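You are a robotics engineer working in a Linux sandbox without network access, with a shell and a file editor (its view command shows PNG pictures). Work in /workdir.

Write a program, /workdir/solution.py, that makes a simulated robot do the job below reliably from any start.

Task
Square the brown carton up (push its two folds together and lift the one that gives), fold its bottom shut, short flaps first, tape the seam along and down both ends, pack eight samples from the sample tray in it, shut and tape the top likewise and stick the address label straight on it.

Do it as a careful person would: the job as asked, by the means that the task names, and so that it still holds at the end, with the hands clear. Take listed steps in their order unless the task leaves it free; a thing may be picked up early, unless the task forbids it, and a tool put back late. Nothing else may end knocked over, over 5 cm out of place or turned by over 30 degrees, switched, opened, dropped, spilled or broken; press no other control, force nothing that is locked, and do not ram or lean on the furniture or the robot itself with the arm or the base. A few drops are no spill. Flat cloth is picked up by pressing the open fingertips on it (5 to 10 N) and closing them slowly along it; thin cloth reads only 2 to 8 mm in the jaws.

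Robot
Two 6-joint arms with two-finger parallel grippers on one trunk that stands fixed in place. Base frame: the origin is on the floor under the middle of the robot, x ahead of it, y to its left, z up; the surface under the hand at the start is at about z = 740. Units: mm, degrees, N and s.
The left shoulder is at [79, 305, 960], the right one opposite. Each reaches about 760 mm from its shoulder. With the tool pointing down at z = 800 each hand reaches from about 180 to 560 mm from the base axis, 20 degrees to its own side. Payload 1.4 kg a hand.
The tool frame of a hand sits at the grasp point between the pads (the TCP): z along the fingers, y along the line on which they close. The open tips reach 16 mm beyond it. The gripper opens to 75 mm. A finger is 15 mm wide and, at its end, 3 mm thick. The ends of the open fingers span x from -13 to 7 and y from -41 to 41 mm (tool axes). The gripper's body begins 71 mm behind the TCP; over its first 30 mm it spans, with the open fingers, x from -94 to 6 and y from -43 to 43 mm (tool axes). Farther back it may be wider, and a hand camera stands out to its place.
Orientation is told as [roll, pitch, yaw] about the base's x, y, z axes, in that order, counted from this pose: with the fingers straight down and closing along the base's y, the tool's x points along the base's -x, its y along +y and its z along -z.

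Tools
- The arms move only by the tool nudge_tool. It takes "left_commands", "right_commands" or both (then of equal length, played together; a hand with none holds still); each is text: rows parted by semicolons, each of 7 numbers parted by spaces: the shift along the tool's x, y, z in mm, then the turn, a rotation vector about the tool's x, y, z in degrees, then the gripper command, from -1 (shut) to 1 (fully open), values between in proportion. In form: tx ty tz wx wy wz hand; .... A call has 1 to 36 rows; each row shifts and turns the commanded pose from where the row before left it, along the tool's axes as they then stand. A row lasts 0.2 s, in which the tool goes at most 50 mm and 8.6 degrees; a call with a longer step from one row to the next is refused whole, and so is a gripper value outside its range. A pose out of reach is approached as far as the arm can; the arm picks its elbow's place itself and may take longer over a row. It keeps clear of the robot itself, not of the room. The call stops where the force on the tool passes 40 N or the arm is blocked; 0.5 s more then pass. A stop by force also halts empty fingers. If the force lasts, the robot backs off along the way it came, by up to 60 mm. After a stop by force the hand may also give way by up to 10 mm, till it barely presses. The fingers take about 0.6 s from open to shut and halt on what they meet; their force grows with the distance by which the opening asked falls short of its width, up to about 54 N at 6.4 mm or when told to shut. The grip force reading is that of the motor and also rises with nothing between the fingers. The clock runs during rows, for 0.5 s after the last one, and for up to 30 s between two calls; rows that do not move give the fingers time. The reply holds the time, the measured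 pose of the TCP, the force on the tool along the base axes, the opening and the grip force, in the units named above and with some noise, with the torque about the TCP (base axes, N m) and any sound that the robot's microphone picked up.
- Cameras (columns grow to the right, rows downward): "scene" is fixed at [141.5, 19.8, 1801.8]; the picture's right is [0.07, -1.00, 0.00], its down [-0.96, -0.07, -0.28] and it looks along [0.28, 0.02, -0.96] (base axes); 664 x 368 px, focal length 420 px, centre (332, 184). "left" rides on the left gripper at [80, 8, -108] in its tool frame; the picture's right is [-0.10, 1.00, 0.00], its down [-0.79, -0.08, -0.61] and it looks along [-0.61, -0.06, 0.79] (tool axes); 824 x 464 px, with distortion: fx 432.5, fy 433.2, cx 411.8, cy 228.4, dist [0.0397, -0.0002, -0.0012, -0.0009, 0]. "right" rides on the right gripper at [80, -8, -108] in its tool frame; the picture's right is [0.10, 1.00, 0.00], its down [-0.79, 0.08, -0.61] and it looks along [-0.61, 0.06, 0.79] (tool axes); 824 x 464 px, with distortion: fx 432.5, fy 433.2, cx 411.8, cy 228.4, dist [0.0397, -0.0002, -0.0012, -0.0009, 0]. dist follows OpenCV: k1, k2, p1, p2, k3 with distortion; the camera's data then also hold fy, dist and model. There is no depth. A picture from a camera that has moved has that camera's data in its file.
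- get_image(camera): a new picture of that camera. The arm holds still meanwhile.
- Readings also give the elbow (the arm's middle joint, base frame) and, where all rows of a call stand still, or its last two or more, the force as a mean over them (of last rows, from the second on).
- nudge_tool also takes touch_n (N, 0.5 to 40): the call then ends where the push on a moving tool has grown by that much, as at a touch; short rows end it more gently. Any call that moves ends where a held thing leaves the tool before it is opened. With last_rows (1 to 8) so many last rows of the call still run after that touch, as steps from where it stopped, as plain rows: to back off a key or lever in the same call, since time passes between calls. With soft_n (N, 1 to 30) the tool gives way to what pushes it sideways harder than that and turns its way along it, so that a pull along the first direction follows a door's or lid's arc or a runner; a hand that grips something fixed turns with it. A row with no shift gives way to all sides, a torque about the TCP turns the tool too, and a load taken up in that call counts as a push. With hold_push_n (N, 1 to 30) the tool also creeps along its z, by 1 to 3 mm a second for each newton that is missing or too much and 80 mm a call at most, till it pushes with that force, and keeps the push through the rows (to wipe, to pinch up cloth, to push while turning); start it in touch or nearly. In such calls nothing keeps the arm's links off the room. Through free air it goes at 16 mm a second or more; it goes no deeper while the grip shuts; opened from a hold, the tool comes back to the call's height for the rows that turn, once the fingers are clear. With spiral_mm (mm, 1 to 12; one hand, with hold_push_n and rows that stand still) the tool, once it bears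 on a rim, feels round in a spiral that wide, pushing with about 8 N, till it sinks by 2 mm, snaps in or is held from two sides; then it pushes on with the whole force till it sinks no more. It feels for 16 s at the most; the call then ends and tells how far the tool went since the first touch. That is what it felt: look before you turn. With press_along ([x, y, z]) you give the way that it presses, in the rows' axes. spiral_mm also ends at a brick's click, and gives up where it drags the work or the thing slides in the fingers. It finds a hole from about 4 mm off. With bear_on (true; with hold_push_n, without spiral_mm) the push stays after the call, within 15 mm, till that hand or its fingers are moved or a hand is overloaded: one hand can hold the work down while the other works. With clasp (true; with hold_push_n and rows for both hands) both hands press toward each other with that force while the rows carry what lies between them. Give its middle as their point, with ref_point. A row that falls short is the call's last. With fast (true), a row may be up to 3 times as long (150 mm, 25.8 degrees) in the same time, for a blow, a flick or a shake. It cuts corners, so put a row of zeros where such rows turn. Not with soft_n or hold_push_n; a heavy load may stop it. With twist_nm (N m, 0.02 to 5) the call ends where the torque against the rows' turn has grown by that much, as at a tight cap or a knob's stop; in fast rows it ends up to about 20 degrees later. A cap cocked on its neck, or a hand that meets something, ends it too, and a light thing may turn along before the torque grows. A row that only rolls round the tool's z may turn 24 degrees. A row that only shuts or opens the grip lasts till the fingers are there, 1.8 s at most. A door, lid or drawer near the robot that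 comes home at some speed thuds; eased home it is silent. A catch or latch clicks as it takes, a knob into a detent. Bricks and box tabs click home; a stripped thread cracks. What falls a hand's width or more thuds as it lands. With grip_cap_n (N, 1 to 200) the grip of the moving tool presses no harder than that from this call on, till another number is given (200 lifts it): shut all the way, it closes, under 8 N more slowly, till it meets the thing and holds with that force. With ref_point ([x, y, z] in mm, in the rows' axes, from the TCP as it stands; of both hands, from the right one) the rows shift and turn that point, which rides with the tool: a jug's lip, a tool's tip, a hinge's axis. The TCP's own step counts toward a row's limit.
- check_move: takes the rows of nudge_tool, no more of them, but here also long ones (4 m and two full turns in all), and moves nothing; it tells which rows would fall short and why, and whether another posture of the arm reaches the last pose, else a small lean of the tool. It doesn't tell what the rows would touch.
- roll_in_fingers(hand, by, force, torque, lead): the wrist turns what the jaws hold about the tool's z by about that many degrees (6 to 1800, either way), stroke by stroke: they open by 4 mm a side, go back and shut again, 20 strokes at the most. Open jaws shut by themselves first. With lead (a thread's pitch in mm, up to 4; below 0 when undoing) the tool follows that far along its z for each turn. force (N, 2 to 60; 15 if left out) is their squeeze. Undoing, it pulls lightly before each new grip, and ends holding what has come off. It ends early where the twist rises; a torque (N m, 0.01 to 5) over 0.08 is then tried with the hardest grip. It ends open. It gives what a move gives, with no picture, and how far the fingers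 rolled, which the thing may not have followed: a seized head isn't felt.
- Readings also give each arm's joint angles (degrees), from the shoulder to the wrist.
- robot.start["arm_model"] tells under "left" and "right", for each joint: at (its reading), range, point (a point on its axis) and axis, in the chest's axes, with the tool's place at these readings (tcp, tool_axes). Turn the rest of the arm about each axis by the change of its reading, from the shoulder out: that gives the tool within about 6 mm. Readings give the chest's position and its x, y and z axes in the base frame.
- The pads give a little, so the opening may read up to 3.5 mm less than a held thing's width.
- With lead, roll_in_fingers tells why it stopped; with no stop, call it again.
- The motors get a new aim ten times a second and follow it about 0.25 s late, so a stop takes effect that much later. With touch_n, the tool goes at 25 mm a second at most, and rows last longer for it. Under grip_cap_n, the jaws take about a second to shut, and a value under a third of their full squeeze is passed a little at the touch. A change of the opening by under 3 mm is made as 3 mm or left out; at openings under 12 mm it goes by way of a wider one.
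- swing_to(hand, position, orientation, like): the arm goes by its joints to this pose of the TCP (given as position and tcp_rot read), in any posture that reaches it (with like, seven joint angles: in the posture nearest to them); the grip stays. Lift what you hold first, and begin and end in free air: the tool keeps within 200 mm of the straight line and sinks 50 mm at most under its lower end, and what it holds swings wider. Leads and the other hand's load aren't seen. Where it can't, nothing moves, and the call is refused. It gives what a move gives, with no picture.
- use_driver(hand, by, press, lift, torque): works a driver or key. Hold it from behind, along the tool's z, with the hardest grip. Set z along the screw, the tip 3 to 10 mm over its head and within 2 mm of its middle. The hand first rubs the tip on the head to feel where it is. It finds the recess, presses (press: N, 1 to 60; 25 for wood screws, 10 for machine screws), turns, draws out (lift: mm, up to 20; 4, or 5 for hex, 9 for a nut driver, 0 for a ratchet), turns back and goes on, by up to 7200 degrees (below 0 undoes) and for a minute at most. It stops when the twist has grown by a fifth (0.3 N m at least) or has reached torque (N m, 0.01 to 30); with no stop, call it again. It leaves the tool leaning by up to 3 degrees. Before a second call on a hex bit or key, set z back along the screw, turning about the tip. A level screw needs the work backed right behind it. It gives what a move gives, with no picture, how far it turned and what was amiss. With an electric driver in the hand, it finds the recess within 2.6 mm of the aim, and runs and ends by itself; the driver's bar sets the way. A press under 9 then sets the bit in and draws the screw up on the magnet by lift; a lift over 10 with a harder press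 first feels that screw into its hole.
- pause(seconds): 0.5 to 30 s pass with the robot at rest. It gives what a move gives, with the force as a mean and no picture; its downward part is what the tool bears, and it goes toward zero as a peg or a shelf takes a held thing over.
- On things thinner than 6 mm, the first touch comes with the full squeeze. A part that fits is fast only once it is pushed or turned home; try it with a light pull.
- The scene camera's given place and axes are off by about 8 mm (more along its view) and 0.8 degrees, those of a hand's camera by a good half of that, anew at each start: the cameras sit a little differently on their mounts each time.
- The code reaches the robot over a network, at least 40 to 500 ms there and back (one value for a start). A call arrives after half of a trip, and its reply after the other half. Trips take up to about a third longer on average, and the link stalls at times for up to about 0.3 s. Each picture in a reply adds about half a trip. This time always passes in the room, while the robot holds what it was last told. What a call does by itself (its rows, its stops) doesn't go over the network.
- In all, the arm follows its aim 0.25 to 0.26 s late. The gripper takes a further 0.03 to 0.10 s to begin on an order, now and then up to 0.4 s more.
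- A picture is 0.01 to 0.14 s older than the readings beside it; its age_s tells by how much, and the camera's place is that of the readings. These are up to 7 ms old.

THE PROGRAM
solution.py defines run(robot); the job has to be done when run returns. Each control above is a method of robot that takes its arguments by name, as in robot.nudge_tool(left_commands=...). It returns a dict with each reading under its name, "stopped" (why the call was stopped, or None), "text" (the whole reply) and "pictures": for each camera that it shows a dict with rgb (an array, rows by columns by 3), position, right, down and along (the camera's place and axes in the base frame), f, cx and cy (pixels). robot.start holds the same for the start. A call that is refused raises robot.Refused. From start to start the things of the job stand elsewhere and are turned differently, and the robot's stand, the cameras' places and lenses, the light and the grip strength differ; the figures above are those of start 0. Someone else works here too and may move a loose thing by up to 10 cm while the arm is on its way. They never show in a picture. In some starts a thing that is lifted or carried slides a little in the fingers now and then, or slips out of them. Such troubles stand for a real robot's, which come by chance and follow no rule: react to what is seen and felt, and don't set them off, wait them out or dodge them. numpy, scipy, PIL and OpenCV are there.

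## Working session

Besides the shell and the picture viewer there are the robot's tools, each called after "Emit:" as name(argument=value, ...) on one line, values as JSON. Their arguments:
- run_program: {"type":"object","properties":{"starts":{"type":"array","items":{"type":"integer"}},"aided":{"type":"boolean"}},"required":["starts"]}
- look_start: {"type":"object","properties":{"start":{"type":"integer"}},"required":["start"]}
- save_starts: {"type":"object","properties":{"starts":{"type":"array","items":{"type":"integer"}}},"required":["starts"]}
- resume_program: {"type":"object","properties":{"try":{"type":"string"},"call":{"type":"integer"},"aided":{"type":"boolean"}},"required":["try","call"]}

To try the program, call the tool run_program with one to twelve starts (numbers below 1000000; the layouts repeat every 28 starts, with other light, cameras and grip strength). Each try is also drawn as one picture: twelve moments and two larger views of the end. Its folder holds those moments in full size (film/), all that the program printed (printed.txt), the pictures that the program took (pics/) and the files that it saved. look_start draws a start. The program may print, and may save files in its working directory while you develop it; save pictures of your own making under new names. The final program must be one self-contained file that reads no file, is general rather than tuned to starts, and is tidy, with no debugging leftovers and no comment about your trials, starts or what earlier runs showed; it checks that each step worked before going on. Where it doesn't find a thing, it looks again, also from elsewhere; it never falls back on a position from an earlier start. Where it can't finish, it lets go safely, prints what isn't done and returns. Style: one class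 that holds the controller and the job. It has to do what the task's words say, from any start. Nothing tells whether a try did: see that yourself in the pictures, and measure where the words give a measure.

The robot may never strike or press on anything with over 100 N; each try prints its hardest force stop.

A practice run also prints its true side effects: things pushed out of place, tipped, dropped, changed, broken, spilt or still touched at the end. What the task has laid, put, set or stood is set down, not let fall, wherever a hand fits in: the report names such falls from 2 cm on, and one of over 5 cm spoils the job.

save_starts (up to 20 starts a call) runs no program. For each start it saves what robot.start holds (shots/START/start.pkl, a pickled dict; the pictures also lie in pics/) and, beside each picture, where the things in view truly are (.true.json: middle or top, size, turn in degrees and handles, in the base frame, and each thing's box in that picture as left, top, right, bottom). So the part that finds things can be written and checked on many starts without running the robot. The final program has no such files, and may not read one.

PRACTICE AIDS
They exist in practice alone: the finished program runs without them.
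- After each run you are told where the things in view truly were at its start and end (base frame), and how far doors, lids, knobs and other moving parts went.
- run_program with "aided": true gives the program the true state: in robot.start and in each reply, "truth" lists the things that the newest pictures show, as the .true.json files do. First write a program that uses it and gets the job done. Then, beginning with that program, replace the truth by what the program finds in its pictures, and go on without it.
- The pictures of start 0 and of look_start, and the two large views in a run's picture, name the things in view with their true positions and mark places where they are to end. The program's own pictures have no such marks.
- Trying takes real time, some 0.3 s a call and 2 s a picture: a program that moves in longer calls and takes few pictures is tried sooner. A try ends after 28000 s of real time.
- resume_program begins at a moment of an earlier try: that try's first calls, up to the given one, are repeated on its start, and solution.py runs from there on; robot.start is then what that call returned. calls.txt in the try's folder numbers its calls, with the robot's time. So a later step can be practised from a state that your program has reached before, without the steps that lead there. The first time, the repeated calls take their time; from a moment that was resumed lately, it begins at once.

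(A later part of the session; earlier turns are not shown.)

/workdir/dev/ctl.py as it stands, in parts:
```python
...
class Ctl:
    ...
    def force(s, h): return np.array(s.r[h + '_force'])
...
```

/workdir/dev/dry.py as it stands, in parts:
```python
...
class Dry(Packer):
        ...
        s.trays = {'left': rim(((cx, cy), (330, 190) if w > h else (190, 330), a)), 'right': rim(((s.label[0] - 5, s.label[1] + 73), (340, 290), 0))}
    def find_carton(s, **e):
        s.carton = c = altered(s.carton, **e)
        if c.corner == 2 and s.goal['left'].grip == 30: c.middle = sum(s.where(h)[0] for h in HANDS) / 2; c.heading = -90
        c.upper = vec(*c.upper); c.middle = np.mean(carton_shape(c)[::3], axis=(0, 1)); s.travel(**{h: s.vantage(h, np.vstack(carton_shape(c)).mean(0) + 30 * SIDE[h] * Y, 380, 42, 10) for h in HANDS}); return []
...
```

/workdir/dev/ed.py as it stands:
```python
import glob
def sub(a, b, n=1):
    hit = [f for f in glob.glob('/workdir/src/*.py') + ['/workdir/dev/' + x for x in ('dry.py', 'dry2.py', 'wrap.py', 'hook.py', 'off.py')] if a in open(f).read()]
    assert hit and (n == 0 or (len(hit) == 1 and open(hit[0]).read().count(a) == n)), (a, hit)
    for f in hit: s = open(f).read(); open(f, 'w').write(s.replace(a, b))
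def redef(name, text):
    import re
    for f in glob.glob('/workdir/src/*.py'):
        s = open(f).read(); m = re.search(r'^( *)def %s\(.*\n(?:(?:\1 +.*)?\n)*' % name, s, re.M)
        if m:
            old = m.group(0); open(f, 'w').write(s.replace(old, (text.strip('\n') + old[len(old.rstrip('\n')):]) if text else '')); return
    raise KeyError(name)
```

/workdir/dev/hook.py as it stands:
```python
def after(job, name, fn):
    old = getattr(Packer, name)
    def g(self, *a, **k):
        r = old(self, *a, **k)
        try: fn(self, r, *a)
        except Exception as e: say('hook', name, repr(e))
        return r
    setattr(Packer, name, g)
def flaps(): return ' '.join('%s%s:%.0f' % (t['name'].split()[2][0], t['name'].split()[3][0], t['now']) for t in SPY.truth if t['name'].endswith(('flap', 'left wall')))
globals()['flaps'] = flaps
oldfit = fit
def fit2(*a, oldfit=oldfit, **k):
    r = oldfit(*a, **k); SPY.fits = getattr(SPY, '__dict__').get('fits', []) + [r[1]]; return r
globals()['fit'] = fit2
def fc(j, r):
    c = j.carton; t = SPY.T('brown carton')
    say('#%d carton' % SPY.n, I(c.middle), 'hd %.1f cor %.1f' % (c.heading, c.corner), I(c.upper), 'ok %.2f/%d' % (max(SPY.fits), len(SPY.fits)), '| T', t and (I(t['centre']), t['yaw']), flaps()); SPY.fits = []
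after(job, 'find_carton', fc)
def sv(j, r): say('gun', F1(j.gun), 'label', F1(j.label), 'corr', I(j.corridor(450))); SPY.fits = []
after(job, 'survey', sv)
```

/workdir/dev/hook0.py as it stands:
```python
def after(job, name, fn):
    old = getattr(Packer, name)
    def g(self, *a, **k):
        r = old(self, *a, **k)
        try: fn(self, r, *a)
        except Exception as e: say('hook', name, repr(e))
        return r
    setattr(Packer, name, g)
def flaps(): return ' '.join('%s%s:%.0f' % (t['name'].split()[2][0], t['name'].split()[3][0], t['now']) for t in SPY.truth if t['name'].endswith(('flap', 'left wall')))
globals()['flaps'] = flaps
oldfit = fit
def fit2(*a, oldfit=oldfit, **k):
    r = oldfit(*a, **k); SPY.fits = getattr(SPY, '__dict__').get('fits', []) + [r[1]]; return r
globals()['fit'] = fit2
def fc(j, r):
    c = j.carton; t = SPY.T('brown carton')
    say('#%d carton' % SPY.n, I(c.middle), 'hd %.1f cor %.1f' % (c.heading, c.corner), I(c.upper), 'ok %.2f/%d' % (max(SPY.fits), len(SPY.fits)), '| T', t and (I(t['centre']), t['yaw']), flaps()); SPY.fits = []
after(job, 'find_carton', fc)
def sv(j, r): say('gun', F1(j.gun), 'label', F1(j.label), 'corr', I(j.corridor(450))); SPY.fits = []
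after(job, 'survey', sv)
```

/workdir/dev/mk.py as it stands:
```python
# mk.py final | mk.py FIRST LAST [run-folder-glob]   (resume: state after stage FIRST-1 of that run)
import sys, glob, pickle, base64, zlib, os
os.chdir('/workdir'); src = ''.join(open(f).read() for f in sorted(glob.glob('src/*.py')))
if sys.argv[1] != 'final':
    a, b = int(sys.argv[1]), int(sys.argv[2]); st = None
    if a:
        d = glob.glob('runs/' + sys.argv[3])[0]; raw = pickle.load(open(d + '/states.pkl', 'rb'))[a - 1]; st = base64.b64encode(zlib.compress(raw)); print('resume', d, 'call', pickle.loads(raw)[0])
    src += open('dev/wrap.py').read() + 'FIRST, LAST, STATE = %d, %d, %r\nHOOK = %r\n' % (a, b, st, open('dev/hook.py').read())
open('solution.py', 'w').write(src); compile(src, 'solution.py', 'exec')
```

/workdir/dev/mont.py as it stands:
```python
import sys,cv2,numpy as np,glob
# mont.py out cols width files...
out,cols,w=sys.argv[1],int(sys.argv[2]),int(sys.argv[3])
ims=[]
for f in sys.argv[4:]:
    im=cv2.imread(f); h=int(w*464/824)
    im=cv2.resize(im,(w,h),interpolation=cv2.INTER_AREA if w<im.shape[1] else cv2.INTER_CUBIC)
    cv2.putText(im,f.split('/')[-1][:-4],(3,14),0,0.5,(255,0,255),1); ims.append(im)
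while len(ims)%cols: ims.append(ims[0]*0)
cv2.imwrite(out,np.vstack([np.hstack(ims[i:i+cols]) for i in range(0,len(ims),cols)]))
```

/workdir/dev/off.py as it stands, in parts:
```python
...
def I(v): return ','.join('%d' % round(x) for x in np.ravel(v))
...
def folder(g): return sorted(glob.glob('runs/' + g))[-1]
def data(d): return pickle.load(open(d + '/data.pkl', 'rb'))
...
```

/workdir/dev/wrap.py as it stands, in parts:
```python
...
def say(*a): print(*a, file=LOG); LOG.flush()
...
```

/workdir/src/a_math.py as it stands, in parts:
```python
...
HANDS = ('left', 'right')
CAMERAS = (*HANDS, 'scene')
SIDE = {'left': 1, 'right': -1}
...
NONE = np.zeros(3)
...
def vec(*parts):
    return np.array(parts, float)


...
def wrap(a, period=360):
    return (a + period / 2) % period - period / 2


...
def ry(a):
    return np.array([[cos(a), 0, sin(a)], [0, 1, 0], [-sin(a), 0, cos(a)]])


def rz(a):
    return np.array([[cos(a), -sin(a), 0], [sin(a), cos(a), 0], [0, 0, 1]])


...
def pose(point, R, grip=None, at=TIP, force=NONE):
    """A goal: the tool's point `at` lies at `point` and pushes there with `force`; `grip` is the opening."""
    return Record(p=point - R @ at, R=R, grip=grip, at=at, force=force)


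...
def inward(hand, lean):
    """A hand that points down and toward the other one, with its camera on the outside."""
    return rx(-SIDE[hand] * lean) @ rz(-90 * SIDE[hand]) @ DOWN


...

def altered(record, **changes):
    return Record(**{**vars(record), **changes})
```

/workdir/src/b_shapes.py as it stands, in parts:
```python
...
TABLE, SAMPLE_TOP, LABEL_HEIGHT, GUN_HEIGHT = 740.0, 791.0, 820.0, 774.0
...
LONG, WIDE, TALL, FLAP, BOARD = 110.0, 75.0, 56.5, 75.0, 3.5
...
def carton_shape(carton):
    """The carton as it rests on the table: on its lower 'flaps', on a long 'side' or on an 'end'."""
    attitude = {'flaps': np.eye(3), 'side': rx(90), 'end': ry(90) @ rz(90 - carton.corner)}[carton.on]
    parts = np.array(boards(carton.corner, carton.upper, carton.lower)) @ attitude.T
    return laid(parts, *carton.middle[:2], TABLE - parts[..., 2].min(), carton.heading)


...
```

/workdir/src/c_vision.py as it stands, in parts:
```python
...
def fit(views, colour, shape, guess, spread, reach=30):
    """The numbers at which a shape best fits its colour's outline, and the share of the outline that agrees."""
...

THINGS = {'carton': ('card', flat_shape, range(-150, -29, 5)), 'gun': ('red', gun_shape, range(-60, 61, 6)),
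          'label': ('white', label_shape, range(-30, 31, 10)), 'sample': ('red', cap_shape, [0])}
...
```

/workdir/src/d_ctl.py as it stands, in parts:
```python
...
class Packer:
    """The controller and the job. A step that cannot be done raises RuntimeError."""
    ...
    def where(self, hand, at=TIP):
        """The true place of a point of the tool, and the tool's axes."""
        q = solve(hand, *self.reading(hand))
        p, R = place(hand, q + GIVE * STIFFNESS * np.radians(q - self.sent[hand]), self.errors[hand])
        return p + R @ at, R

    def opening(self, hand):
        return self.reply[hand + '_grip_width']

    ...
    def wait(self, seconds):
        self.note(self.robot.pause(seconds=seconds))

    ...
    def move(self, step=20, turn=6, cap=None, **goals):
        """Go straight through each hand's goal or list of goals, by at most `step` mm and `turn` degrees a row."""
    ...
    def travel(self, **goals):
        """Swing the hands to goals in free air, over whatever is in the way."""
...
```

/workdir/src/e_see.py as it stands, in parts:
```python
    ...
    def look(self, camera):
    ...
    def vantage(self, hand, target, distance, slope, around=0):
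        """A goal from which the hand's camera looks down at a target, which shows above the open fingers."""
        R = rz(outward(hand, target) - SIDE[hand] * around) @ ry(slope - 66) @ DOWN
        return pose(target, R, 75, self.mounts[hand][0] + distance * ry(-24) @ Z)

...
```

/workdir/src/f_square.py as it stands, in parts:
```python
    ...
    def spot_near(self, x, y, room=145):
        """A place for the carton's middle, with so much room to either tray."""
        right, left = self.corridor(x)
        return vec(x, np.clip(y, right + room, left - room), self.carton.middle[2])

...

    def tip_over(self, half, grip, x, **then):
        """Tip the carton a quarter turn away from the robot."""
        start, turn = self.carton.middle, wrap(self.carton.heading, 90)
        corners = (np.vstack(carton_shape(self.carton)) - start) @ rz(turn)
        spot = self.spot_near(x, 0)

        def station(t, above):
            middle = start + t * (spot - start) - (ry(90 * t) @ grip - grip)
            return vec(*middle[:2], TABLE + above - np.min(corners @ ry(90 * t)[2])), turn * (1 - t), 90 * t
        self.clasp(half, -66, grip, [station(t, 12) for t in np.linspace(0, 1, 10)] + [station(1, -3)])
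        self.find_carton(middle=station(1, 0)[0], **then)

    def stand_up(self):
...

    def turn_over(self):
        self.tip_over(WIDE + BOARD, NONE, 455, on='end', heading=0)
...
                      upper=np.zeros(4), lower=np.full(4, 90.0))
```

View /workdir/tmp/a.png

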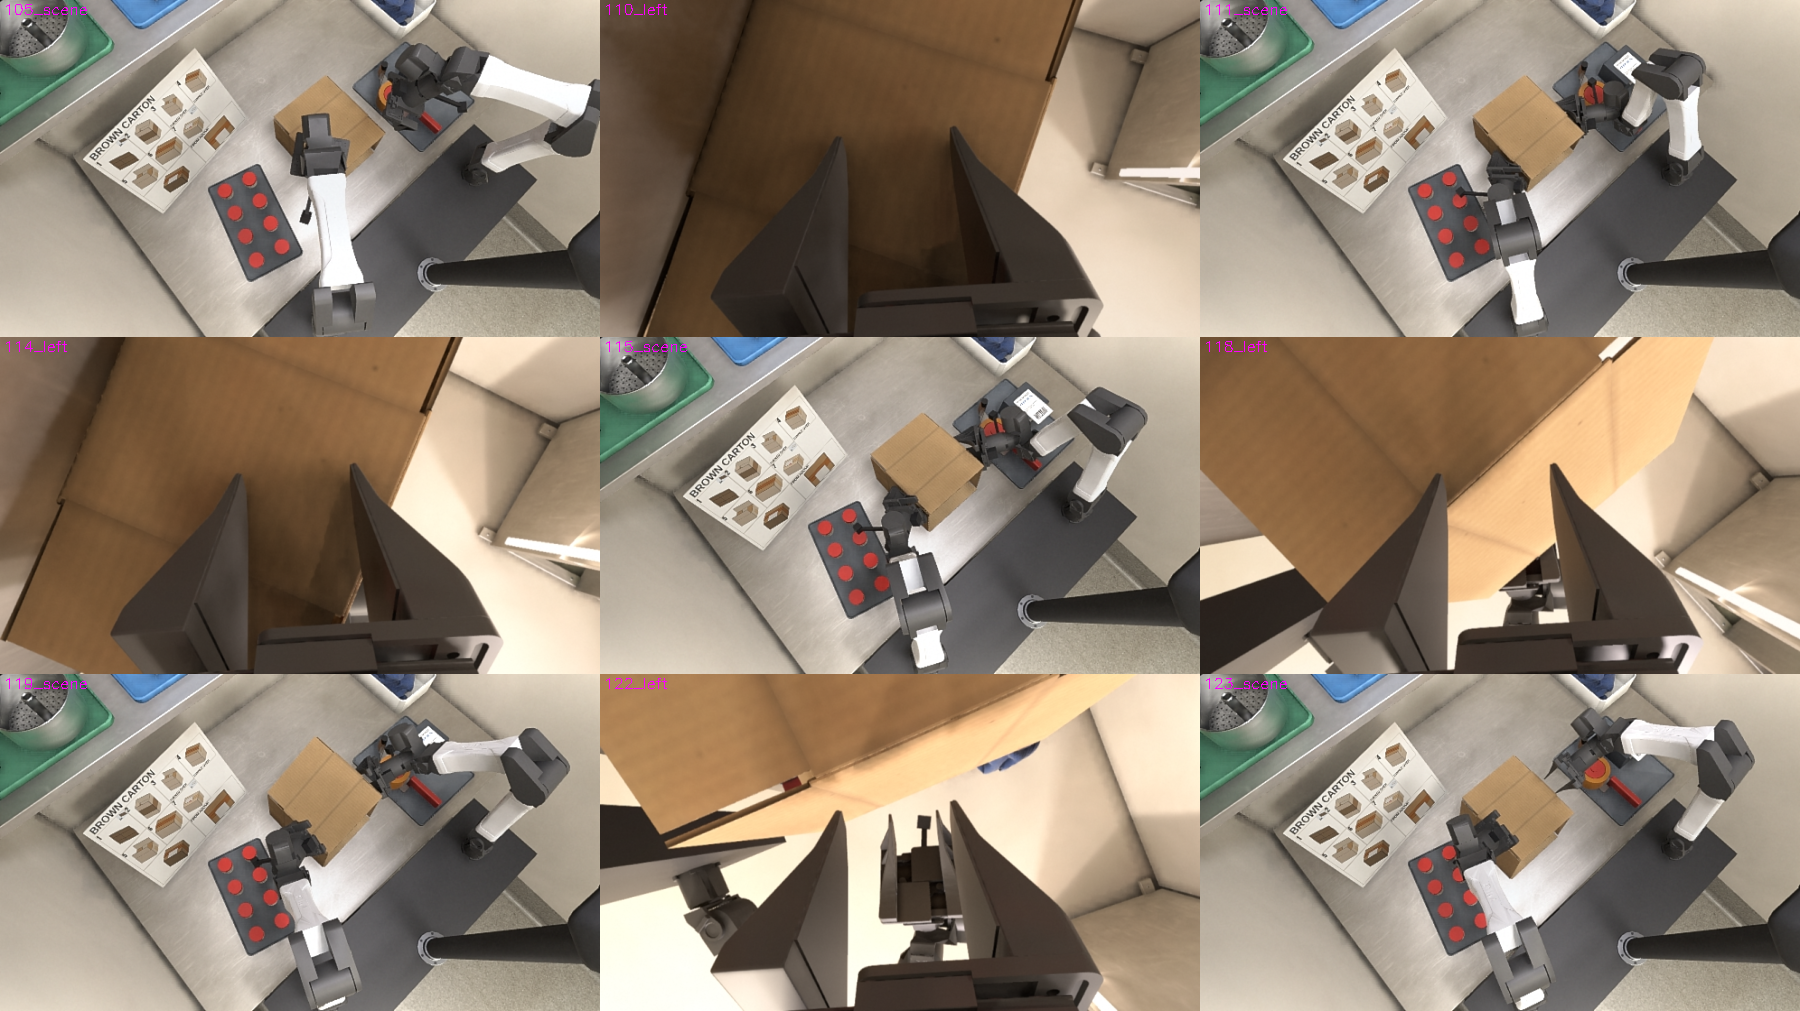

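```bash
cd /workdir && cat > tmp/t1.py <<'E'
exec(open('/workdir/dev/off.py').read())
for c in data(folder(sys.argv[1])):
    if 'where' in c and int(sys.argv[2]) <= c['n'] <= int(sys.argv[3]):
        T = {t['name']: t for t in c['r'].get('truth', [])}
        print(c['n'], 't%.1f' % c['r']['time'], 'L', I(c['where']['left'][0]), 'R', I(c['where']['right'][0]), *[(k[13:] or 'front', I(t['centre']), t.get('tilt'), t.get('foot_top_z')) for k, t in T.items() if k.endswith(('carton', 'left wall', 'right wall'))], I(c['r']['left_force']), I(c['r']['right_force']))
E
python tmp/t1.py '057*' 88 102; cat runs/024*/log.txt | cut -c1-170 | tail -32
```

```text
88 t183.0 L 442,80,832 R 437,-244,830 ('front', '454,-74,742', 0, [740.0, 743.0]) ('left wall', '455,36,819', None, None) 0,0,2 0,0,3
89 t184.6 L 441,34,837 R 435,-197,832 ('front', '456,-76,742', 0, [740.0, 743.0]) ('left wall', '457,36,819', None, None) -1,3,2 -1,-3,3
90 t185.6 L 442,33,837 R 436,-196,831 ('front', '457,-76,742', 0, [740.0, 744.0]) ('left wall', '458,36,819', None, None) -1,8,0 -1,-7,0
93 t186.8 L 441,33,844 R 436,-196,840 ('front', '455,-76,749', 1, [746.0, 752.0]) ('left wall', '457,36,826', None, None) 2,7,-3 1,-7,-4
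94 t188.0 L 437,41,865 R 431,-189,862 ('front', '442,-68,757', 7, [748.0, 766.0]) ('left wall', '452,43,832', None, None) -1,7,-2 0,-7,-2
97 t189.7 L 434,48,883 R 429,-183,882 ('front', '432,-62,773', 13, [756.0, 791.0]) ('left wall', '448,50,845', None, None) -1,6,-1 0,-7,-2
98 t191.0 L 425,43,905 R 424,-167,900 ('front', '466,-51,785', 23, [740.0, 829.0]) ('left wall', '462,49,818', None, None) 0,2,0 0,-3,-1
101 t192.5 L 423,48,918 R 420,-158,913 ('front', '468,-20,769', 14, [740.0, 797.0]) ('left wall', '459,78,818', None, None) -2,2,0 -2,-1,-1
102 t193.7 L 420,54,923 R 419,-147,920 ('front', '463,-5,742', 0, [740.0, 743.0]) ('left wall', '462,90,817', None, None) -2,1,-1 -2,0,0
85.8 rb:1 lb:0 lt:1 rt:-0
      T brown carton:402,-76,742 -89 0 left wall:400,30,819 85.8 right wall:404,-193,818 85.8
#34 l 471,68,834 75,-16,-136 e 7,16,-5 1,0,4 F -2,17,0 w49 
#34 r 472,-186,832 -76,-16,136 e 8,-13,-1 -1,0,-4 F -1,-16,3 w49 
89.0 rt:-0 lt:1 lb:11 rb:11
      T brown carton:454,-56,742 -90 0 left wall:454,54,819 89.0 right wall:453,-169,819 89.0
#35 l 405,94,890 -31,-44,-68 e -2,13,-5 4,0,0 F -3,12,-1 w49 
#35 r 409,-161,883 30,-44,69 e 1,-15,-8 -4,-1,1 F -3,-12,-1 w49 
87.3 rt:-0 lt:1 lb:13
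      T brown carton:319,-30,911 -89 90 left wall:394,80,910 87.3 right wall:397,-144,913 87.3
#37 l 405,94,879 -31,-44,-68 e -2,13,-4 4,1,0 F -1,11,1 w49 
#37 r 407,-161,872 30,-44,69 e 0,-14,-7 -4,-1,1 F 0,-12,0 w49 
87.6 rt:-0 lt:1 lb:13
      T brown carton:318,-30,900 -89 90 left wall:394,80,899 87.6 right wall:396,-144,902 87.6
#38 l 405,115,875 -31,-43,-68 e 0,-1,1 0,0,0 F 1,0,0 w49 
#38 r 406,-180,871 31,-43,68 e 1,2,0 0,0,0 F 1,0,0 w48 
84.0 lb:2 rb:1 lt:1
      T brown carton:334,-32,871 -83 90 left wall:397,81,871 84.0 right wall:424,-141,871 84.0
   T {'name': 'brown carton', 'centre': [334.0, -32.0, 871.0], 'size': [220.0, 111.0, 4.0], 'yaw': -83.0, 'tilt': 90, 'foot_top_z': [816.0, 927.0]}
   T {'name': 'brown carton inside', 'top': [410.0, -23.0, 921.0], 'size': [208.0, 138.0], 'yaw': -83.0}
   T {'name': 'brown carton left wall', 'centre': [397.0, 81.0, 871.0], 'axis': [0.0, 0.0, 1.0], 'pivot': [472.0, 81.0, 871.0], 'now': 84.0}
   T {'name': 'brown carton right wall', 'centre': [424.0, -141.0, 871.0], 'axis': [0.0, 0.0, 1.0], 'pivot': [349.0, -141.0, 871.0], 'now': 84.0}
   T {'name': 'brown carton left bottom flap', 'centre': [397.0, 80.0, 961.0], 'handles': [[421.0, 80.0, 991.0]], 'axis': [1.0, 0.02, 0.0], 'pivot': [397.0, 81.0, 923.0],
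   T {'name': 'brown carton right bottom flap', 'centre': [424.0, -140.0, 961.0], 'handles': [[400.0, -140.0, 991.0]], 'axis': [-1.0, -0.02, 0.0], 'pivot': [424.0, -141.0
   T {'name': 'brown carton left top flap', 'centre': [397.0, 80.0, 782.0], 'handles': [[397.0, 79.0, 752.0]], 'axis': [-1.0, -0.02, 0.0], 'pivot': [397.0, 81.0, 820.0], 
   T {'name': 'brown carton right top flap', 'centre': [424.0, -141.0, 782.0], 'handles': [[424.0, -141.0, 752.0]], 'axis': [1.0, 0.02, 0.0], 'pivot': [424.0, -141.0, 820
   T {'name': 'brown carton back wall', 'centre': [487.0, -28.0, 871.0], 'axis': [0.0, 0.0, 1.0], 'pivot': [499.0, -138.0, 871.0], 'now': 96.0}
   T {'name': 'brown carton front bottom flap', 'centre': [334.0, -32.0, 965.0], 'handles': [[329.0, 3.0, 995.0]], 'axis': [-0.13, 0.99, 0.0], 'pivot': [334.0, -32.0, 927
   T {'name': 'brown carton back bottom flap', 'centre': [487.0, -28.0, 965.0], 'handles': [[492.0, -64.0, 995.0]], 'axis': [0.13, -0.99, 0.0], 'pivot': [487.0, -28.0, 92
```

```bash
cd /workdir && cat dev/hook0.py > dev/hook.py && cat >> dev/hook.py <<'E'
def both(self, goal, stations, **o):
    for k, st in enumerate(stations):
        self.move(**{hand: goal(hand, *st) for hand in HANDS}, **o)
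        if len(stations) > 5 and k in (0, 1, 2, 3, 4):
            if k != 3: [self.look(h) for h in HANDS]
            if k in (0, 1): self.wait(3)
        if len(stations) > 5 and k == 5: raise RuntimeError('x')
Packer.both = both
E
python dev/mk.py 2 2 '056_start22'
```

```text
resume runs/056_start22 call 87
```

Emit:
resume_program(try="056_start22", call=87, aided=true)

```text
start 22: the program ran to its end; ended at 203 s after 22 calls; force stops 0; side effects: none; picture: runs/059_start22/film.png
truly, at the start (base frame, mm): brown carton middle [409.0, 0.0, 742.0], turned -80.0 degrees; sample middle [466.0, 299.0, 768.0], turned -114.0 degrees; brown carton inside top [360.0, -8.0, 818.0], turned -80.0 degrees; sample middle [294.0, 258.0, 768.0], turned -110.0 degrees; sample middle [391.0, 319.0, 768.0], turned -103.0 degrees; sample middle [315.0, 339.0, 768.0], turned -117.0 degrees; sample middle [369.0, 238.0, 768.0], turned -96.0 degrees; sample middle [520.0, 198.0, 768.0], turned -93.0 degrees; sample middle [444.0, 218.0, 768.0], turned -107.0 degrees; sample middle [541.0, 279.0, 768.0], turned -100.0 degrees; address label middle [385.0, -514.0, 820.0], turned -90.0 degrees; brown carton front bottom flap middle [316.0, -16.0, 742.0], turned to 0.0 degrees (shut 90.0, open 0.0); brown carton left bottom flap middle [314.0, 19.0, 748.0], turned to 0.0 degrees (shut 90.0, open 0.0); sample tray middle [417.0, 268.0, 746.0], turned -105.0 degrees; brown carton back bottom flap middle [342.0, -164.0, 751.0], turned to 0.0 degrees (shut 90.0, open 0.0); brown carton left wall middle [403.0, 35.0, 748.0], turned to 2.0 degrees (shut 90.0, open 0.0)
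truly, at the end (base frame, mm): sample middle [466.0, 299.0, 768.0], turned -114.0 degrees; sample middle [294.0, 258.0, 768.0], turned -110.0 degrees; sample middle [391.0, 319.0, 768.0], turned -103.0 degrees; sample middle [315.0, 339.0, 768.0], turned -117.0 degrees; sample middle [369.0, 238.0, 768.0], turned -96.0 degrees; sample middle [520.0, 198.0, 768.0], turned -93.0 degrees; sample middle [444.0, 218.0, 768.0], turned -107.0 degrees; sample middle [541.0, 279.0, 768.0], turned -100.0 degrees; address label middle [385.0, -514.0, 820.0], turned -90.0 degrees; brown carton back wall middle [440.0, -94.0, 895.0], turned to 91.0 degrees (shut 90.0, open 0.0); brown carton back bottom flap middle [346.0, -92.0, 895.0], turned to 0.1 degrees (shut 90.0, open 0.0); brown carton back top flap middle [534.0, -95.0, 895.0], turned to 0.1 degrees (shut 90.0, open 0.0); brown carton left wall middle [441.0, 19.0, 819.0], turned to 89.0 degrees (shut 90.0, open 0.0); brown carton right wall middle [438.0, -204.0, 819.0], turned to 89.0 degrees (shut 90.0, open 0.0); brown carton left bottom flap middle [351.0, 20.0, 819.0], turned to 1.4 degrees (shut 90.0, open 0.0); brown carton right bottom flap middle [348.0, -202.0, 818.0], turned to 1.3 degrees (shut 90.0, open 0.0)
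truly, parts that move: brown carton front bottom flap turns from 90 (shut) to 0 (open) degrees: 0 at the start, 0 to 0 on the way, 0 at the end; brown carton left bottom flap turns from 90 (shut) to 0 (open) degrees: 0 at the start, 0 to 2.2 on the way, 1.4 at the end; brown carton back bottom flap turns from 90 (shut) to 0 (open) degrees: 0 at the start, 0 to 0.1 on the way, 0.1 at the end; brown carton left wall turns from 90 (shut) to 0 (open) degrees: 2 at the start, 2 to 100.2 on the way, 89 at the end; brown carton right bottom flap turns from 90 (shut) to 0 (open) degrees: -0 at the start, -0 to 1.9 on the way, 1.3 at the end; brown carton back wall turns from 90 (shut) to 0 (open) degrees: 91 at the start, 79.9 to 91 on the way, 91 at the end; brown carton right wall turns from 90 (shut) to 0 (open) degrees: 89 at the start, 89 to 100.1 on the way, 89 at the end; brown carton right top flap turns from 90 (shut) to 0 (open) degrees: -0 at the start, -0 to -0 on the way, -0 at the end
FAIL #106 RuntimeError('x') [('stand_up', 824), ('tip_over', 820), ('clasp', 807), ('both', 27)]
```

```bash
cd /workdir && python tmp/t1.py '059*' 88 112;  python dev/mont.py tmp/a.png 4 450 $(ls runs/059_start22/pics/*.png | tail -11 | head -8)
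```

```text
88 t183.0 L 441,80,831 R 437,-244,830 ('front', '454,-74,742', 0, [740.0, 743.0]) ('left wall', '455,36,819', None, None) ('right wall', '452,-187,819', None, None) -1,0,2 -1,0,3
89 t184.6 L 441,34,835 R 434,-198,830 ('front', '455,-76,742', 0, [740.0, 743.0]) ('right wall', '453,-188,819', None, None) ('left wall', '457,36,819', None, None) -1,3,2 0,-2,3
90 t186.2 L 442,31,836 R 434,-197,831 ('front', '456,-77,742', 0, [740.0, 744.0]) ('right wall', '453,-189,820', None, None) ('left wall', '458,35,819', None, None) -1,14,0 0,-14,-4
91 t187.0 L 440,32,843 R 434,-196,840 ('front', '454,-77,751', 1, [748.0, 754.0]) ('right wall', '453,-188,829', None, None) ('left wall', '457,35,827', None, None) 1,14,-3 -1,-14,-1
94 t191.0 L 440,32,843 R 435,-196,841 ('front', '454,-77,751', 1, [748.0, 754.0]) ('right wall', '453,-188,829', None, None) ('left wall', '457,35,827', None, None) 1,14,-2 -1,-15,-2
95 t192.6 L 436,40,866 R 431,-188,863 ('front', '452,-69,743', 1, [740.0, 746.0]) ('right wall', '452,-181,821', None, None) ('left wall', '453,43,819', None, None) -1,16,-2 1,-15,-2
98 t196.5 L 436,40,866 R 431,-189,863 ('front', '452,-69,743', 1, [740.0, 746.0]) ('right wall', '452,-181,821', None, None) ('left wall', '453,43,819', None, None) 0,14,0 1,-14,-2
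99 t197.7 L 432,46,881 R 430,-181,883 ('front', '450,-64,742', 0, [740.0, 743.0]) ('left wall', '450,49,819', None, None) ('right wall', '449,-175,819', None, None) 1,14,-3 1,-16,-2
102 t199.3 L 428,53,896 R 430,-172,899 ('front', '447,-69,749', 4, [740.0, 759.0]) ('left wall', '448,51,833', None, None) ('right wall', '447,-172,818', None, None) 0,14,-2 0,-14,0
103 t200.5 L 416,34,927 R 416,-142,924 ('front', '440,-91,742', 0, [740.0, 743.0]) ('left wall', '441,29,818', None, None) ('right wall', '438,-195,818', None, None) -1,1,0 -1,0,0
106 t202.2 L 414,38,936 R 411,-131,931 ('left wall', '441,19,819', None, None) ('right wall', '438,-204,819', None, None) -2,0,0 2,0,-1
```

View /workdir/tmp/a.png

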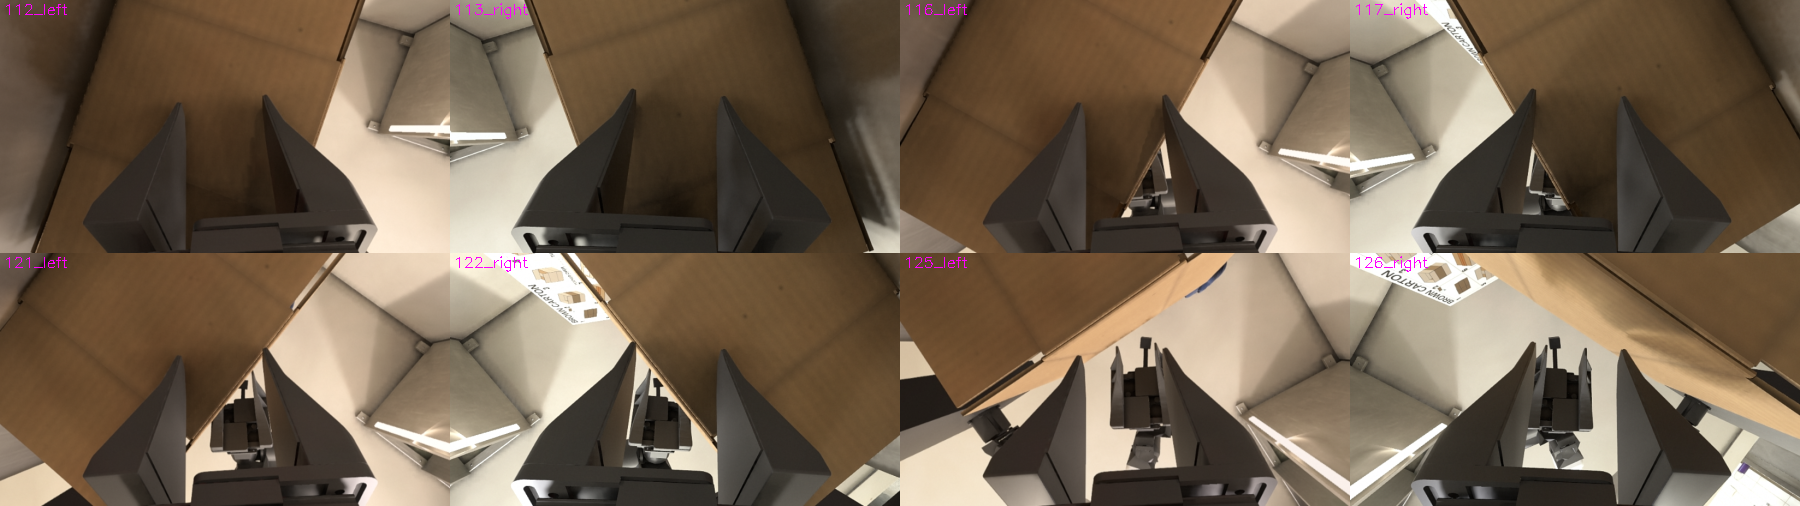

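```bash
cd /workdir && cp dev/hook0.py dev/hook.py && python - <<'E'
exec(open('/workdir/dev/ed.py').read())
sub("def altered(record, **changes):", '''def expect(fine, trouble):
    if not fine:
        raise RuntimeError(trouble)


def altered(record, **changes):''')
sub("    def opening(self, hand):", '''    def lag(self, hand):
        """How far the tool is from its goal. A goal with a force is met only where something bears that force."""
        goal = self.goal[hand]
        return self.where(hand, goal.at)[0] - goal.p - goal.R @ goal.at

    def opening(self, hand):''')
redef('find_carton', '''
    def find_carton(self, *others, **changes):
        """Look at the carton from both sides, and from elsewhere if it shows neither as expected nor like the others."""
        self.carton = altered(self.carton, **changes)
        middle = np.vstack(carton_shape(self.carton)).mean(0)
        for slope, around in ((42, 10), (48, 35), (36, -10)):
            self.travel(**{hand: self.vantage(hand, middle + 30 * SIDE[hand] * Y, 380, slope, around) for hand in HANDS})
            views, fits = [self.look(camera) for camera in CAMERAS], []
            for offset in [NONE] + [rz(a) @ X * far for far in (45, 95) for a in range(0, 360, 45)]:
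                fits += [fit_carton(views, carton, offset) for carton in (self.carton, *others)]
                best, agreed = max(fits, key=lambda result: result[1])
                if agreed > 0.75:
                    break
            if agreed > 0.55:
                self.carton = best
                return views
        raise RuntimeError('the carton does not show as it should')
''')
sub("THINGS = {'carton':", '''def fit_carton(views, carton, offset):
    def posed(x, y, heading, corner, *upper):
        return altered(carton, middle=vec(x, y, 0), heading=heading, corner=corner, upper=vec(*upper))
    guess = np.r_[(carton.middle + offset)[:2], carton.heading, carton.corner, carton.upper]
    spread = vec(40, 40, 15, 10 * (carton.corner > 2), *[12 * (carton.on == 'flaps')] * 4)
    numbers, agreed = fit(views, 'card', lambda *numbers: carton_shape(posed(*numbers)), guess, spread, 40)
    return altered(posed(*numbers), middle=np.mean(carton_shape(posed(*numbers))[::3], axis=(0, 1))), agreed


THINGS = {'carton':''')
redef('clasp', '')
redef('tip_over', '''
    def tip_over(self, half, grip, x, **then):
        """Clasp the carton between both hands, `grip` off its middle, and tip it a quarter turn away from the robot."""
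        before = self.carton
        start, turn = before.middle, wrap(before.heading, 90)
        corners = (np.vstack(carton_shape(before)) - start) @ rz(turn)
        spot = self.spot_near(x, 0)

        def middle(t, above=0):
            point = start + t * (spot - start) - (ry(90 * t) @ grip - grip)
            return vec(*point[:2], TABLE + above - np.min(corners @ ry(90 * t)[2]))

        def clasp(hand, t, above, gap=0, force=10):
            M = rz(turn * (1 - t)) @ ry(90 * t)
            return pose(middle(t, above) + M @ (grip + SIDE[hand] * (half + gap) * Y), M @ ry(-66) @ inward(hand, 51),
                        50, vec(-5, 0, 16), -SIDE[hand] * force * M @ Y)
        self.travel(**{hand: clasp(hand, 0, 0, 45, 0) for hand in HANDS})
        self.both(clasp, [(0, 0, 0, 0), (0, 0)], step=10)
        t, above = 0, 0
        for leg in np.array_split(np.linspace(0, 1, 16), 5):
            if (self.lag('right') - self.lag('left'))[1] > 20:
                break
            t, above = leg[-1], 10
            self.both(clasp, [(share, above) for share in leg], step=15)
        else:
            above = -2
            self.both(clasp, [(t, above)], step=4)
        self.both(clasp, [(t, above, 0, 0), (t, above, 45, 0)], step=8)
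        self.find_carton(altered(before, middle=middle(t)), middle=middle(1), **then)
        return self.carton.on == then['on']
''')
redef('stand_up', '''
    def stand_up(self):
        expect(any(self.tip_over(LONG + BOARD, 14 * Z, 410, on='flaps', heading=90) for _ in range(4)), 'x')
''')
redef('turn_over', '''
    def turn_over(self):
        expect(any(self.tip_over(WIDE + BOARD, NONE, 455, on='end', heading=0) for _ in range(4)), 'x')
        expect(any(self.tip_over(WIDE + BOARD, -32 * X, 455, on='flaps', heading=0, corner=180 - self.carton.corner,
                      upper=np.zeros(4), lower=np.full(4, 90.0)) for _ in range(4)), 'x')
''')
sub("def find_carton(s, **e):", "def find_carton(s, *o, **e):")
sub("def fc(j, r):", "def fc(j, r, *a):")
E
cp dev/hook.py dev/hook0.py; python dev/dry.py 2 6 22; python dev/mk.py 2 6 '056_start22'
```

```text
t 389.6000000000002
tip_over:823/travel:603 r roll 22:-3
<genexpr>:839/tip_over:824 r roll 22:-3
<genexpr>:839/tip_over:834 r roll 22:-3
tip_over:835/travel:603 l carton 22:27
fold_short_flaps:865/travel:603 l carton 22:10
fold_short_flaps:865/travel:603 r carton 22:10
resume runs/056_start22 call 87
```

Emit:
resume_program(try="056_start22", call=87, aided=true)

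```text
start 22: the program ran to its end; ended at 275 s after 43 calls; force stops 0; side effects: none; picture: runs/060_start22/film.png
truly, at the start (base frame, mm): brown carton middle [409.0, 0.0, 742.0], turned -80.0 degrees; sample middle [466.0, 299.0, 768.0], turned -114.0 degrees; brown carton inside top [360.0, -8.0, 818.0], turned -80.0 degrees; sample middle [294.0, 258.0, 768.0], turned -110.0 degrees; sample middle [391.0, 319.0, 768.0], turned -103.0 degrees; sample middle [315.0, 339.0, 768.0], turned -117.0 degrees; sample middle [369.0, 238.0, 768.0], turned -96.0 degrees; sample middle [520.0, 198.0, 768.0], turned -93.0 degrees; sample middle [444.0, 218.0, 768.0], turned -107.0 degrees; sample middle [541.0, 279.0, 768.0], turned -100.0 degrees; address label middle [385.0, -514.0, 820.0], turned -90.0 degrees; brown carton front bottom flap middle [316.0, -16.0, 742.0], turned to 0.0 degrees (shut 90.0, open 0.0); brown carton left bottom flap middle [314.0, 19.0, 748.0], turned to 0.0 degrees (shut 90.0, open 0.0); sample tray middle [417.0, 268.0, 746.0], turned -105.0 degrees; brown carton back bottom flap middle [342.0, -164.0, 751.0], turned to 0.0 degrees (shut 90.0, open 0.0); brown carton left wall middle [403.0, 35.0, 748.0], turned to 2.0 degrees (shut 90.0, open 0.0)
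truly, at the end (base frame, mm): brown carton middle [438.0, -27.0, 742.0], turned -90.0 degrees; sample middle [466.0, 299.0, 768.0], turned -114.0 degrees; sample middle [294.0, 258.0, 768.0], turned -110.0 degrees; sample middle [391.0, 319.0, 768.0], turned -103.0 degrees; sample middle [315.0, 339.0, 768.0], turned -117.0 degrees; sample middle [369.0, 238.0, 768.0], turned -96.0 degrees; sample middle [520.0, 198.0, 768.0], turned -93.0 degrees; sample middle [444.0, 218.0, 768.0], turned -107.0 degrees; sample middle [541.0, 279.0, 768.0], turned -100.0 degrees; address label middle [385.0, -514.0, 820.0], turned -90.0 degrees; brown carton back bottom flap middle [344.0, -55.0, 893.0], turned to 0.1 degrees (shut 90.0, open 0.0); brown carton back wall middle [438.0, -55.0, 893.0], turned to 100.6 degrees (shut 90.0, open 0.0); brown carton right bottom flap middle [349.0, -153.0, 817.0], turned to 1.4 degrees (shut 90.0, open 0.0); brown carton left bottom flap middle [347.0, 69.0, 818.0], turned to 1.4 degrees (shut 90.0, open 0.0); brown carton right wall middle [439.0, -153.0, 817.0], turned to 79.4 degrees (shut 90.0, open 0.0); brown carton left wall middle [437.0, 71.0, 818.0], turned to 79.4 degrees (shut 90.0, open 0.0)
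truly, parts that move: brown carton front bottom flap turns from 90 (shut) to 0 (open) degrees: 0 at the start, 0 to 0 on the way, 0 at the end; brown carton left bottom flap turns from 90 (shut) to 0 (open) degrees: 0 at the start, 0 to 2.2 on the way, 1.4 at the end; brown carton back bottom flap turns from 90 (shut) to 0 (open) degrees: 0 at the start, 0 to 0.1 on the way, 0.1 at the end; brown carton left wall turns from 90 (shut) to 0 (open) degrees: 2 at the start, 2 to 104.9 on the way, 79.4 at the end; brown carton right bottom flap turns from 90 (shut) to 0 (open) degrees: -0 at the start, -0 to 4.5 on the way, 1.4 at the end; brown carton back wall turns from 90 (shut) to 0 (open) degrees: 91 at the start, 75.1 to 123.8 on the way, 100.6 at the end; brown carton right wall turns from 90 (shut) to 0 (open) degrees: 89 at the start, 56.2 to 104.9 on the way, 79.4 at the end; brown carton right top flap turns from 90 (shut) to 0 (open) degrees: -0 at the start, -0 to -0 on the way, -0 at the end
FAIL #127 RuntimeError('x') [('stand_up', 839), ('expect', 160)]
```

```bash
cd /workdir && cat runs/060*/log.txt | cut -c1-170
```

```text
== 2 stand #87 t175
#97 carton 430,-98,817 hd -90.0 cor 78.0 0,0,0,0 ok 0.98/16 | T ('445,-77,742', -89.0) bb:0 rb:1 lb:1 bt:0
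#106 carton 443,-51,817 hd -89.1 cor 77.8 0,0,0,0 ok 0.89/2 | T ('457,-29,742', -89.0) bb:0 rb:1 lb:1 lw:78
#116 carton 429,-49,817 hd -90.1 cor 78.9 0,0,0,0 ok 0.88/2 | T ('443,-29,742', -90.0) bb:0 rb:1 lb:1 lw:79
#127 carton 423,-48,817 hd -90.2 cor 79.2 0,0,0,0 ok 0.91/2 | T ('438,-27,742', -90.0) bb:0 rb:1 lb:1 lw:79
FAIL #127 RuntimeError('x') [('stand_up', 839), ('expect', 160)]
```

```bash
cd /workdir && sed -i "s/if k.endswith(('carton', 'left wall', 'right wall'))/if k.endswith(('carton',))/" tmp/t1.py && python tmp/t1.py '060*' 88 124 | cut -c1-130; cat >> dev/hook.py <<'E'
def trial(self):
    for lean, g, F, fast, rot in ((51, 50, 10, 15, 0), (51, 50, 10, 3, 1), (46, 50, 10, 15, 1), (62, 50, 10, 15, 1), (51, 0, 10, 15, 0), (51, 70, 10, 15, 1)):
        c = self.carton; say('trial', lean, g, F, fast, rot)
        def clasp(hand, up, tip, gap=0, force=F):
            M = rz(wrap(c.heading, 90)) @ ry(tip * rot)
            return pose(c.middle + up * Z + M @ ((14 + (lean - 51) * 2) * Z + SIDE[hand] * (113.5 + gap) * Y), M @ ry(-66) @ inward(hand, lean), g, vec(-5, 0, 16), -SIDE[hand] * force * M @ Y)
        self.travel(**{hand: clasp(hand, 0, 0, 45, 0) for hand in HANDS})
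        self.both(clasp, [(0, 0, 0, 0), (0, 0)], step=10)
        for st in ((8, 0), (18, 4), (30, 10)):
            self.both(clasp, [st], step=fast); t = SPY.T('brown carton'); say('  ', st, I(t['centre']), t['tilt'], I(self.lag('left')), I(self.lag('right')), I(self.reply['left_force']), flaps())
        self.both(clasp, [(0, 0), (0, 0, 0, 0), (0, 0, 45, 0)], step=10)
Packer.stand_up = trial
E
python dev/mk.py 2 2 '056_start22'
```

```text
88 t183.0 L 441,80,831 R 436,-245,829 ('front', '454,-74,742', 0, [740.0, 743.0]) 0,0,2 0,0,3
89 t185.4 L 441,31,836 R 434,-197,832 ('front', '456,-77,742', 0, [740.0, 744.0]) -1,11,-1 0,-10,-2
90 t187.5 L 434,45,876 R 429,-183,878 ('front', '452,-66,742', 0, [740.0, 743.0]) 1,9,-2 0,-10,-2
91 t189.4 L 428,57,901 R 428,-167,906 ('front', '450,-74,752', 5, [740.0, 764.0]) -1,9,-2 -1,-8,2
92 t191.2 L 416,48,930 R 415,-137,926 ('front', '445,-78,742', 0, [740.0, 743.0]) -2,0,-1 -2,0,0
93 t193.9 L 422,116,909 R 419,-202,911 ('front', '445,-78,742', 0, [740.0, 743.0]) 0,0,-2 -2,1,0
94 t198.9 L 289,131,1043 R 280,-157,1043 ('front', '445,-77,742', 0, [740.0, 743.0]) 0,0,-1 1,1,-1
98 t208.6 L 430,65,830 R 434,-260,829 ('front', '445,-77,742', 0, [740.0, 743.0]) 0,0,1 -2,0,5
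99 t211.1 L 431,17,834 R 431,-213,832 ('front', '447,-93,742', 0, [740.0, 744.0]) -1,11,0 0,-10,3
100 t213.1 L 421,22,883 R 424,-186,883 ('front', '453,-71,785', 23, [740.0, 829.0]) -1,6,-2 2,-8,1
101 t214.9 L 414,27,917 R 413,-161,911 ('front', '457,-47,794', 29, [740.0, 849.0]) -1,1,-2 -1,-1,0
102 t217.6 L 422,93,900 R 420,-225,898 ('front', '457,-29,742', 0, [740.0, 743.0]) 2,-1,-1 -4,1,0
103 t223.2 L 289,133,1043 R 281,-157,1044 ('front', '457,-29,742', 0, [740.0, 743.0]) 1,0,0 1,0,0
107 t231.9 L 442,113,829 R 450,-212,829 ('front', '457,-29,742', 0, [740.0, 743.0]) 0,0,2 0,0,2
108 t234.4 L 440,64,834 R 444,-165,831 ('front', '458,-45,742', 0, [740.0, 744.0]) -2,10,-2 1,-10,-1
109 t236.4 L 432,71,874 R 436,-158,875 ('front', '445,-39,742', 0, [740.0, 743.0]) -1,8,-2 1,-10,-2
110 t238.2 L 426,76,899 R 432,-153,900 ('front', '445,-33,742', 0, [740.0, 743.0]) -2,10,-2 -1,-11,0
111 t240.1 L 418,62,928 R 418,-125,924 ('front', '443,-29,742', 0, [740.0, 743.0]) -2,0,0 -2,1,-1
112 t242.7 L 422,130,910 R 424,-190,908 ('front', '443,-29,742', 0, [740.0, 743.0]) -1,-1,-2 -2,1,0
113 t248.0 L 289,133,1044 R 282,-158,1043 ('front', '443,-29,742', 0, [740.0, 743.0]) 0,0,-1 0,-1,-2
117 t256.8 L 431,113,871 R 435,-211,872 ('front', '443,-29,742', 0, [740.0, 743.0]) -1,-1,1 -1,0,1
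118 t257.6 L 430,113,830 R 432,-211,831 ('front', '443,-29,742', 0, [740.0, 743.0]) 0,0,1 -1,0,1
119 t260.4 L 428,66,835 R 429,-163,831 ('front', '445,-44,742', 0, [740.0, 744.0]) 0,10,2 0,-9,-2
120 t262.4 L 422,71,877 R 425,-158,874 ('front', '440,-38,742', 0, [740.0, 743.0]) -1,9,-2 1,-10,-1
121 t264.2 L 420,77,901 R 424,-152,901 ('front', '440,-32,742', 0, [740.0, 744.0]) -1,11,-1 -2,-11,0
122 t266.1 L 411,63,929 R 413,-123,925 ('front', '438,-27,742', 0, [740.0, 743.0]) -2,0,1 -3,-1,0
123 t268.7 L 416,131,911 R 416,-189,908 ('front', '438,-27,742', 0, [740.0, 743.0]) -1,0,-1 0,0,1
124 t273.6 L 289,132,1045 R 281,-158,1044 ('front', '438,-27,742', 0, [740.0, 743.0]) 0,0,-1 -1,0,-1
resume runs/056_start22 call 87
```

Emit:
resume_program(try="056_start22", call=87, aided=true)

```text
start 22: the program ran to its end; ended at 245 s after 36 calls; force stops 0; side effects: none; picture: runs/061_start22/film.png
truly, at the start (base frame, mm): brown carton middle [409.0, 0.0, 742.0], turned -80.0 degrees; sample middle [466.0, 299.0, 768.0], turned -114.0 degrees; brown carton inside top [360.0, -8.0, 818.0], turned -80.0 degrees; sample middle [294.0, 258.0, 768.0], turned -110.0 degrees; sample middle [391.0, 319.0, 768.0], turned -103.0 degrees; sample middle [315.0, 339.0, 768.0], turned -117.0 degrees; sample middle [369.0, 238.0, 768.0], turned -96.0 degrees; sample middle [520.0, 198.0, 768.0], turned -93.0 degrees; sample middle [444.0, 218.0, 768.0], turned -107.0 degrees; sample middle [541.0, 279.0, 768.0], turned -100.0 degrees; address label middle [385.0, -514.0, 820.0], turned -90.0 degrees; brown carton front bottom flap middle [316.0, -16.0, 742.0], turned to 0.0 degrees (shut 90.0, open 0.0); brown carton left bottom flap middle [314.0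, 19.0, 748.0], turned to 0.0 degrees (shut 90.0, open 0.0); sample tray middle [417.0, 268.0, 746.0], turned -105.0 degrees; brown carton back bottom flap middle [342.0, -164.0, 751.0], turned to 0.0 degrees (shut 90.0, open 0.0); brown carton left wall middle [403.0, 35.0, 748.0], turned to 2.0 degrees (shut 90.0, open 0.0)
truly, at the end (base frame, mm): brown carton middle [472.0, -78.0, 742.0], turned -90.0 degrees; sample middle [466.0, 299.0, 768.0], turned -114.0 degrees; sample middle [294.0, 258.0, 768.0], turned -110.0 degrees; sample middle [391.0, 319.0, 768.0], turned -103.0 degrees; sample middle [315.0, 339.0, 768.0], turned -117.0 degrees; sample middle [369.0, 238.0, 768.0], turned -96.0 degrees; sample middle [520.0, 198.0, 768.0], turned -93.0 degrees; sample middle [444.0, 218.0, 768.0], turned -107.0 degrees; sample middle [541.0, 279.0, 768.0], turned -100.0 degrees; address label middle [385.0, -514.0, 820.0], turned -90.0 degrees; brown carton right wall middle [471.0, -191.0, 819.0], turned to 89.0 degrees (shut 90.0, open 0.0); brown carton left wall middle [473.0, 33.0, 819.0], turned to 89.0 degrees (shut 90.0, open 0.0); brown carton right bottom flap middle [381.0, -189.0, 818.0], turned to 1.5 degrees (shut 90.0, open 0.0); brown carton left bottom flap middle [383.0, 33.0, 819.0], turned to 1.4 degrees (shut 90.0, open 0.0); brown carton right top flap middle [561.0, -191.0, 818.0], turned to -0.0 degrees (shut 90.0, open 0.0); brown carton left top flap middle [562.0, 32.0, 819.0], turned to 1.3 degrees (shut 90.0, open 0.0)
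truly, parts that move: brown carton front bottom flap turns from 90 (shut) to 0 (open) degrees: 0 at the start, 0 to 0 on the way, 0 at the end; brown carton left bottom flap turns from 90 (shut) to 0 (open) degrees: 0 at the start, 0 to 9.6 on the way, 1.4 at the end; brown carton back bottom flap turns from 90 (shut) to 0 (open) degrees: 0 at the start, 0 to 0 on the way, 0 at the end; brown carton left wall turns from 90 (shut) to 0 (open) degrees: 2 at the start, 2 to 91.4 on the way, 89 at the end; brown carton right bottom flap turns from 90 (shut) to 0 (open) degrees: -0 at the start, -0 to 5.6 on the way, 1.5 at the end; brown carton back wall turns from 90 (shut) to 0 (open) degrees: 91 at the start, 91 to 91 on the way, 91 at the end; brown carton right wall turns from 90 (shut) to 0 (open) degrees: 89 at the start, 72.3 to 91.4 on the way, 89 at the end; brown carton right top flap turns from 90 (shut) to 0 (open) degrees: -0 at the start, -0 to -0 on the way, -0 at the end
done
```

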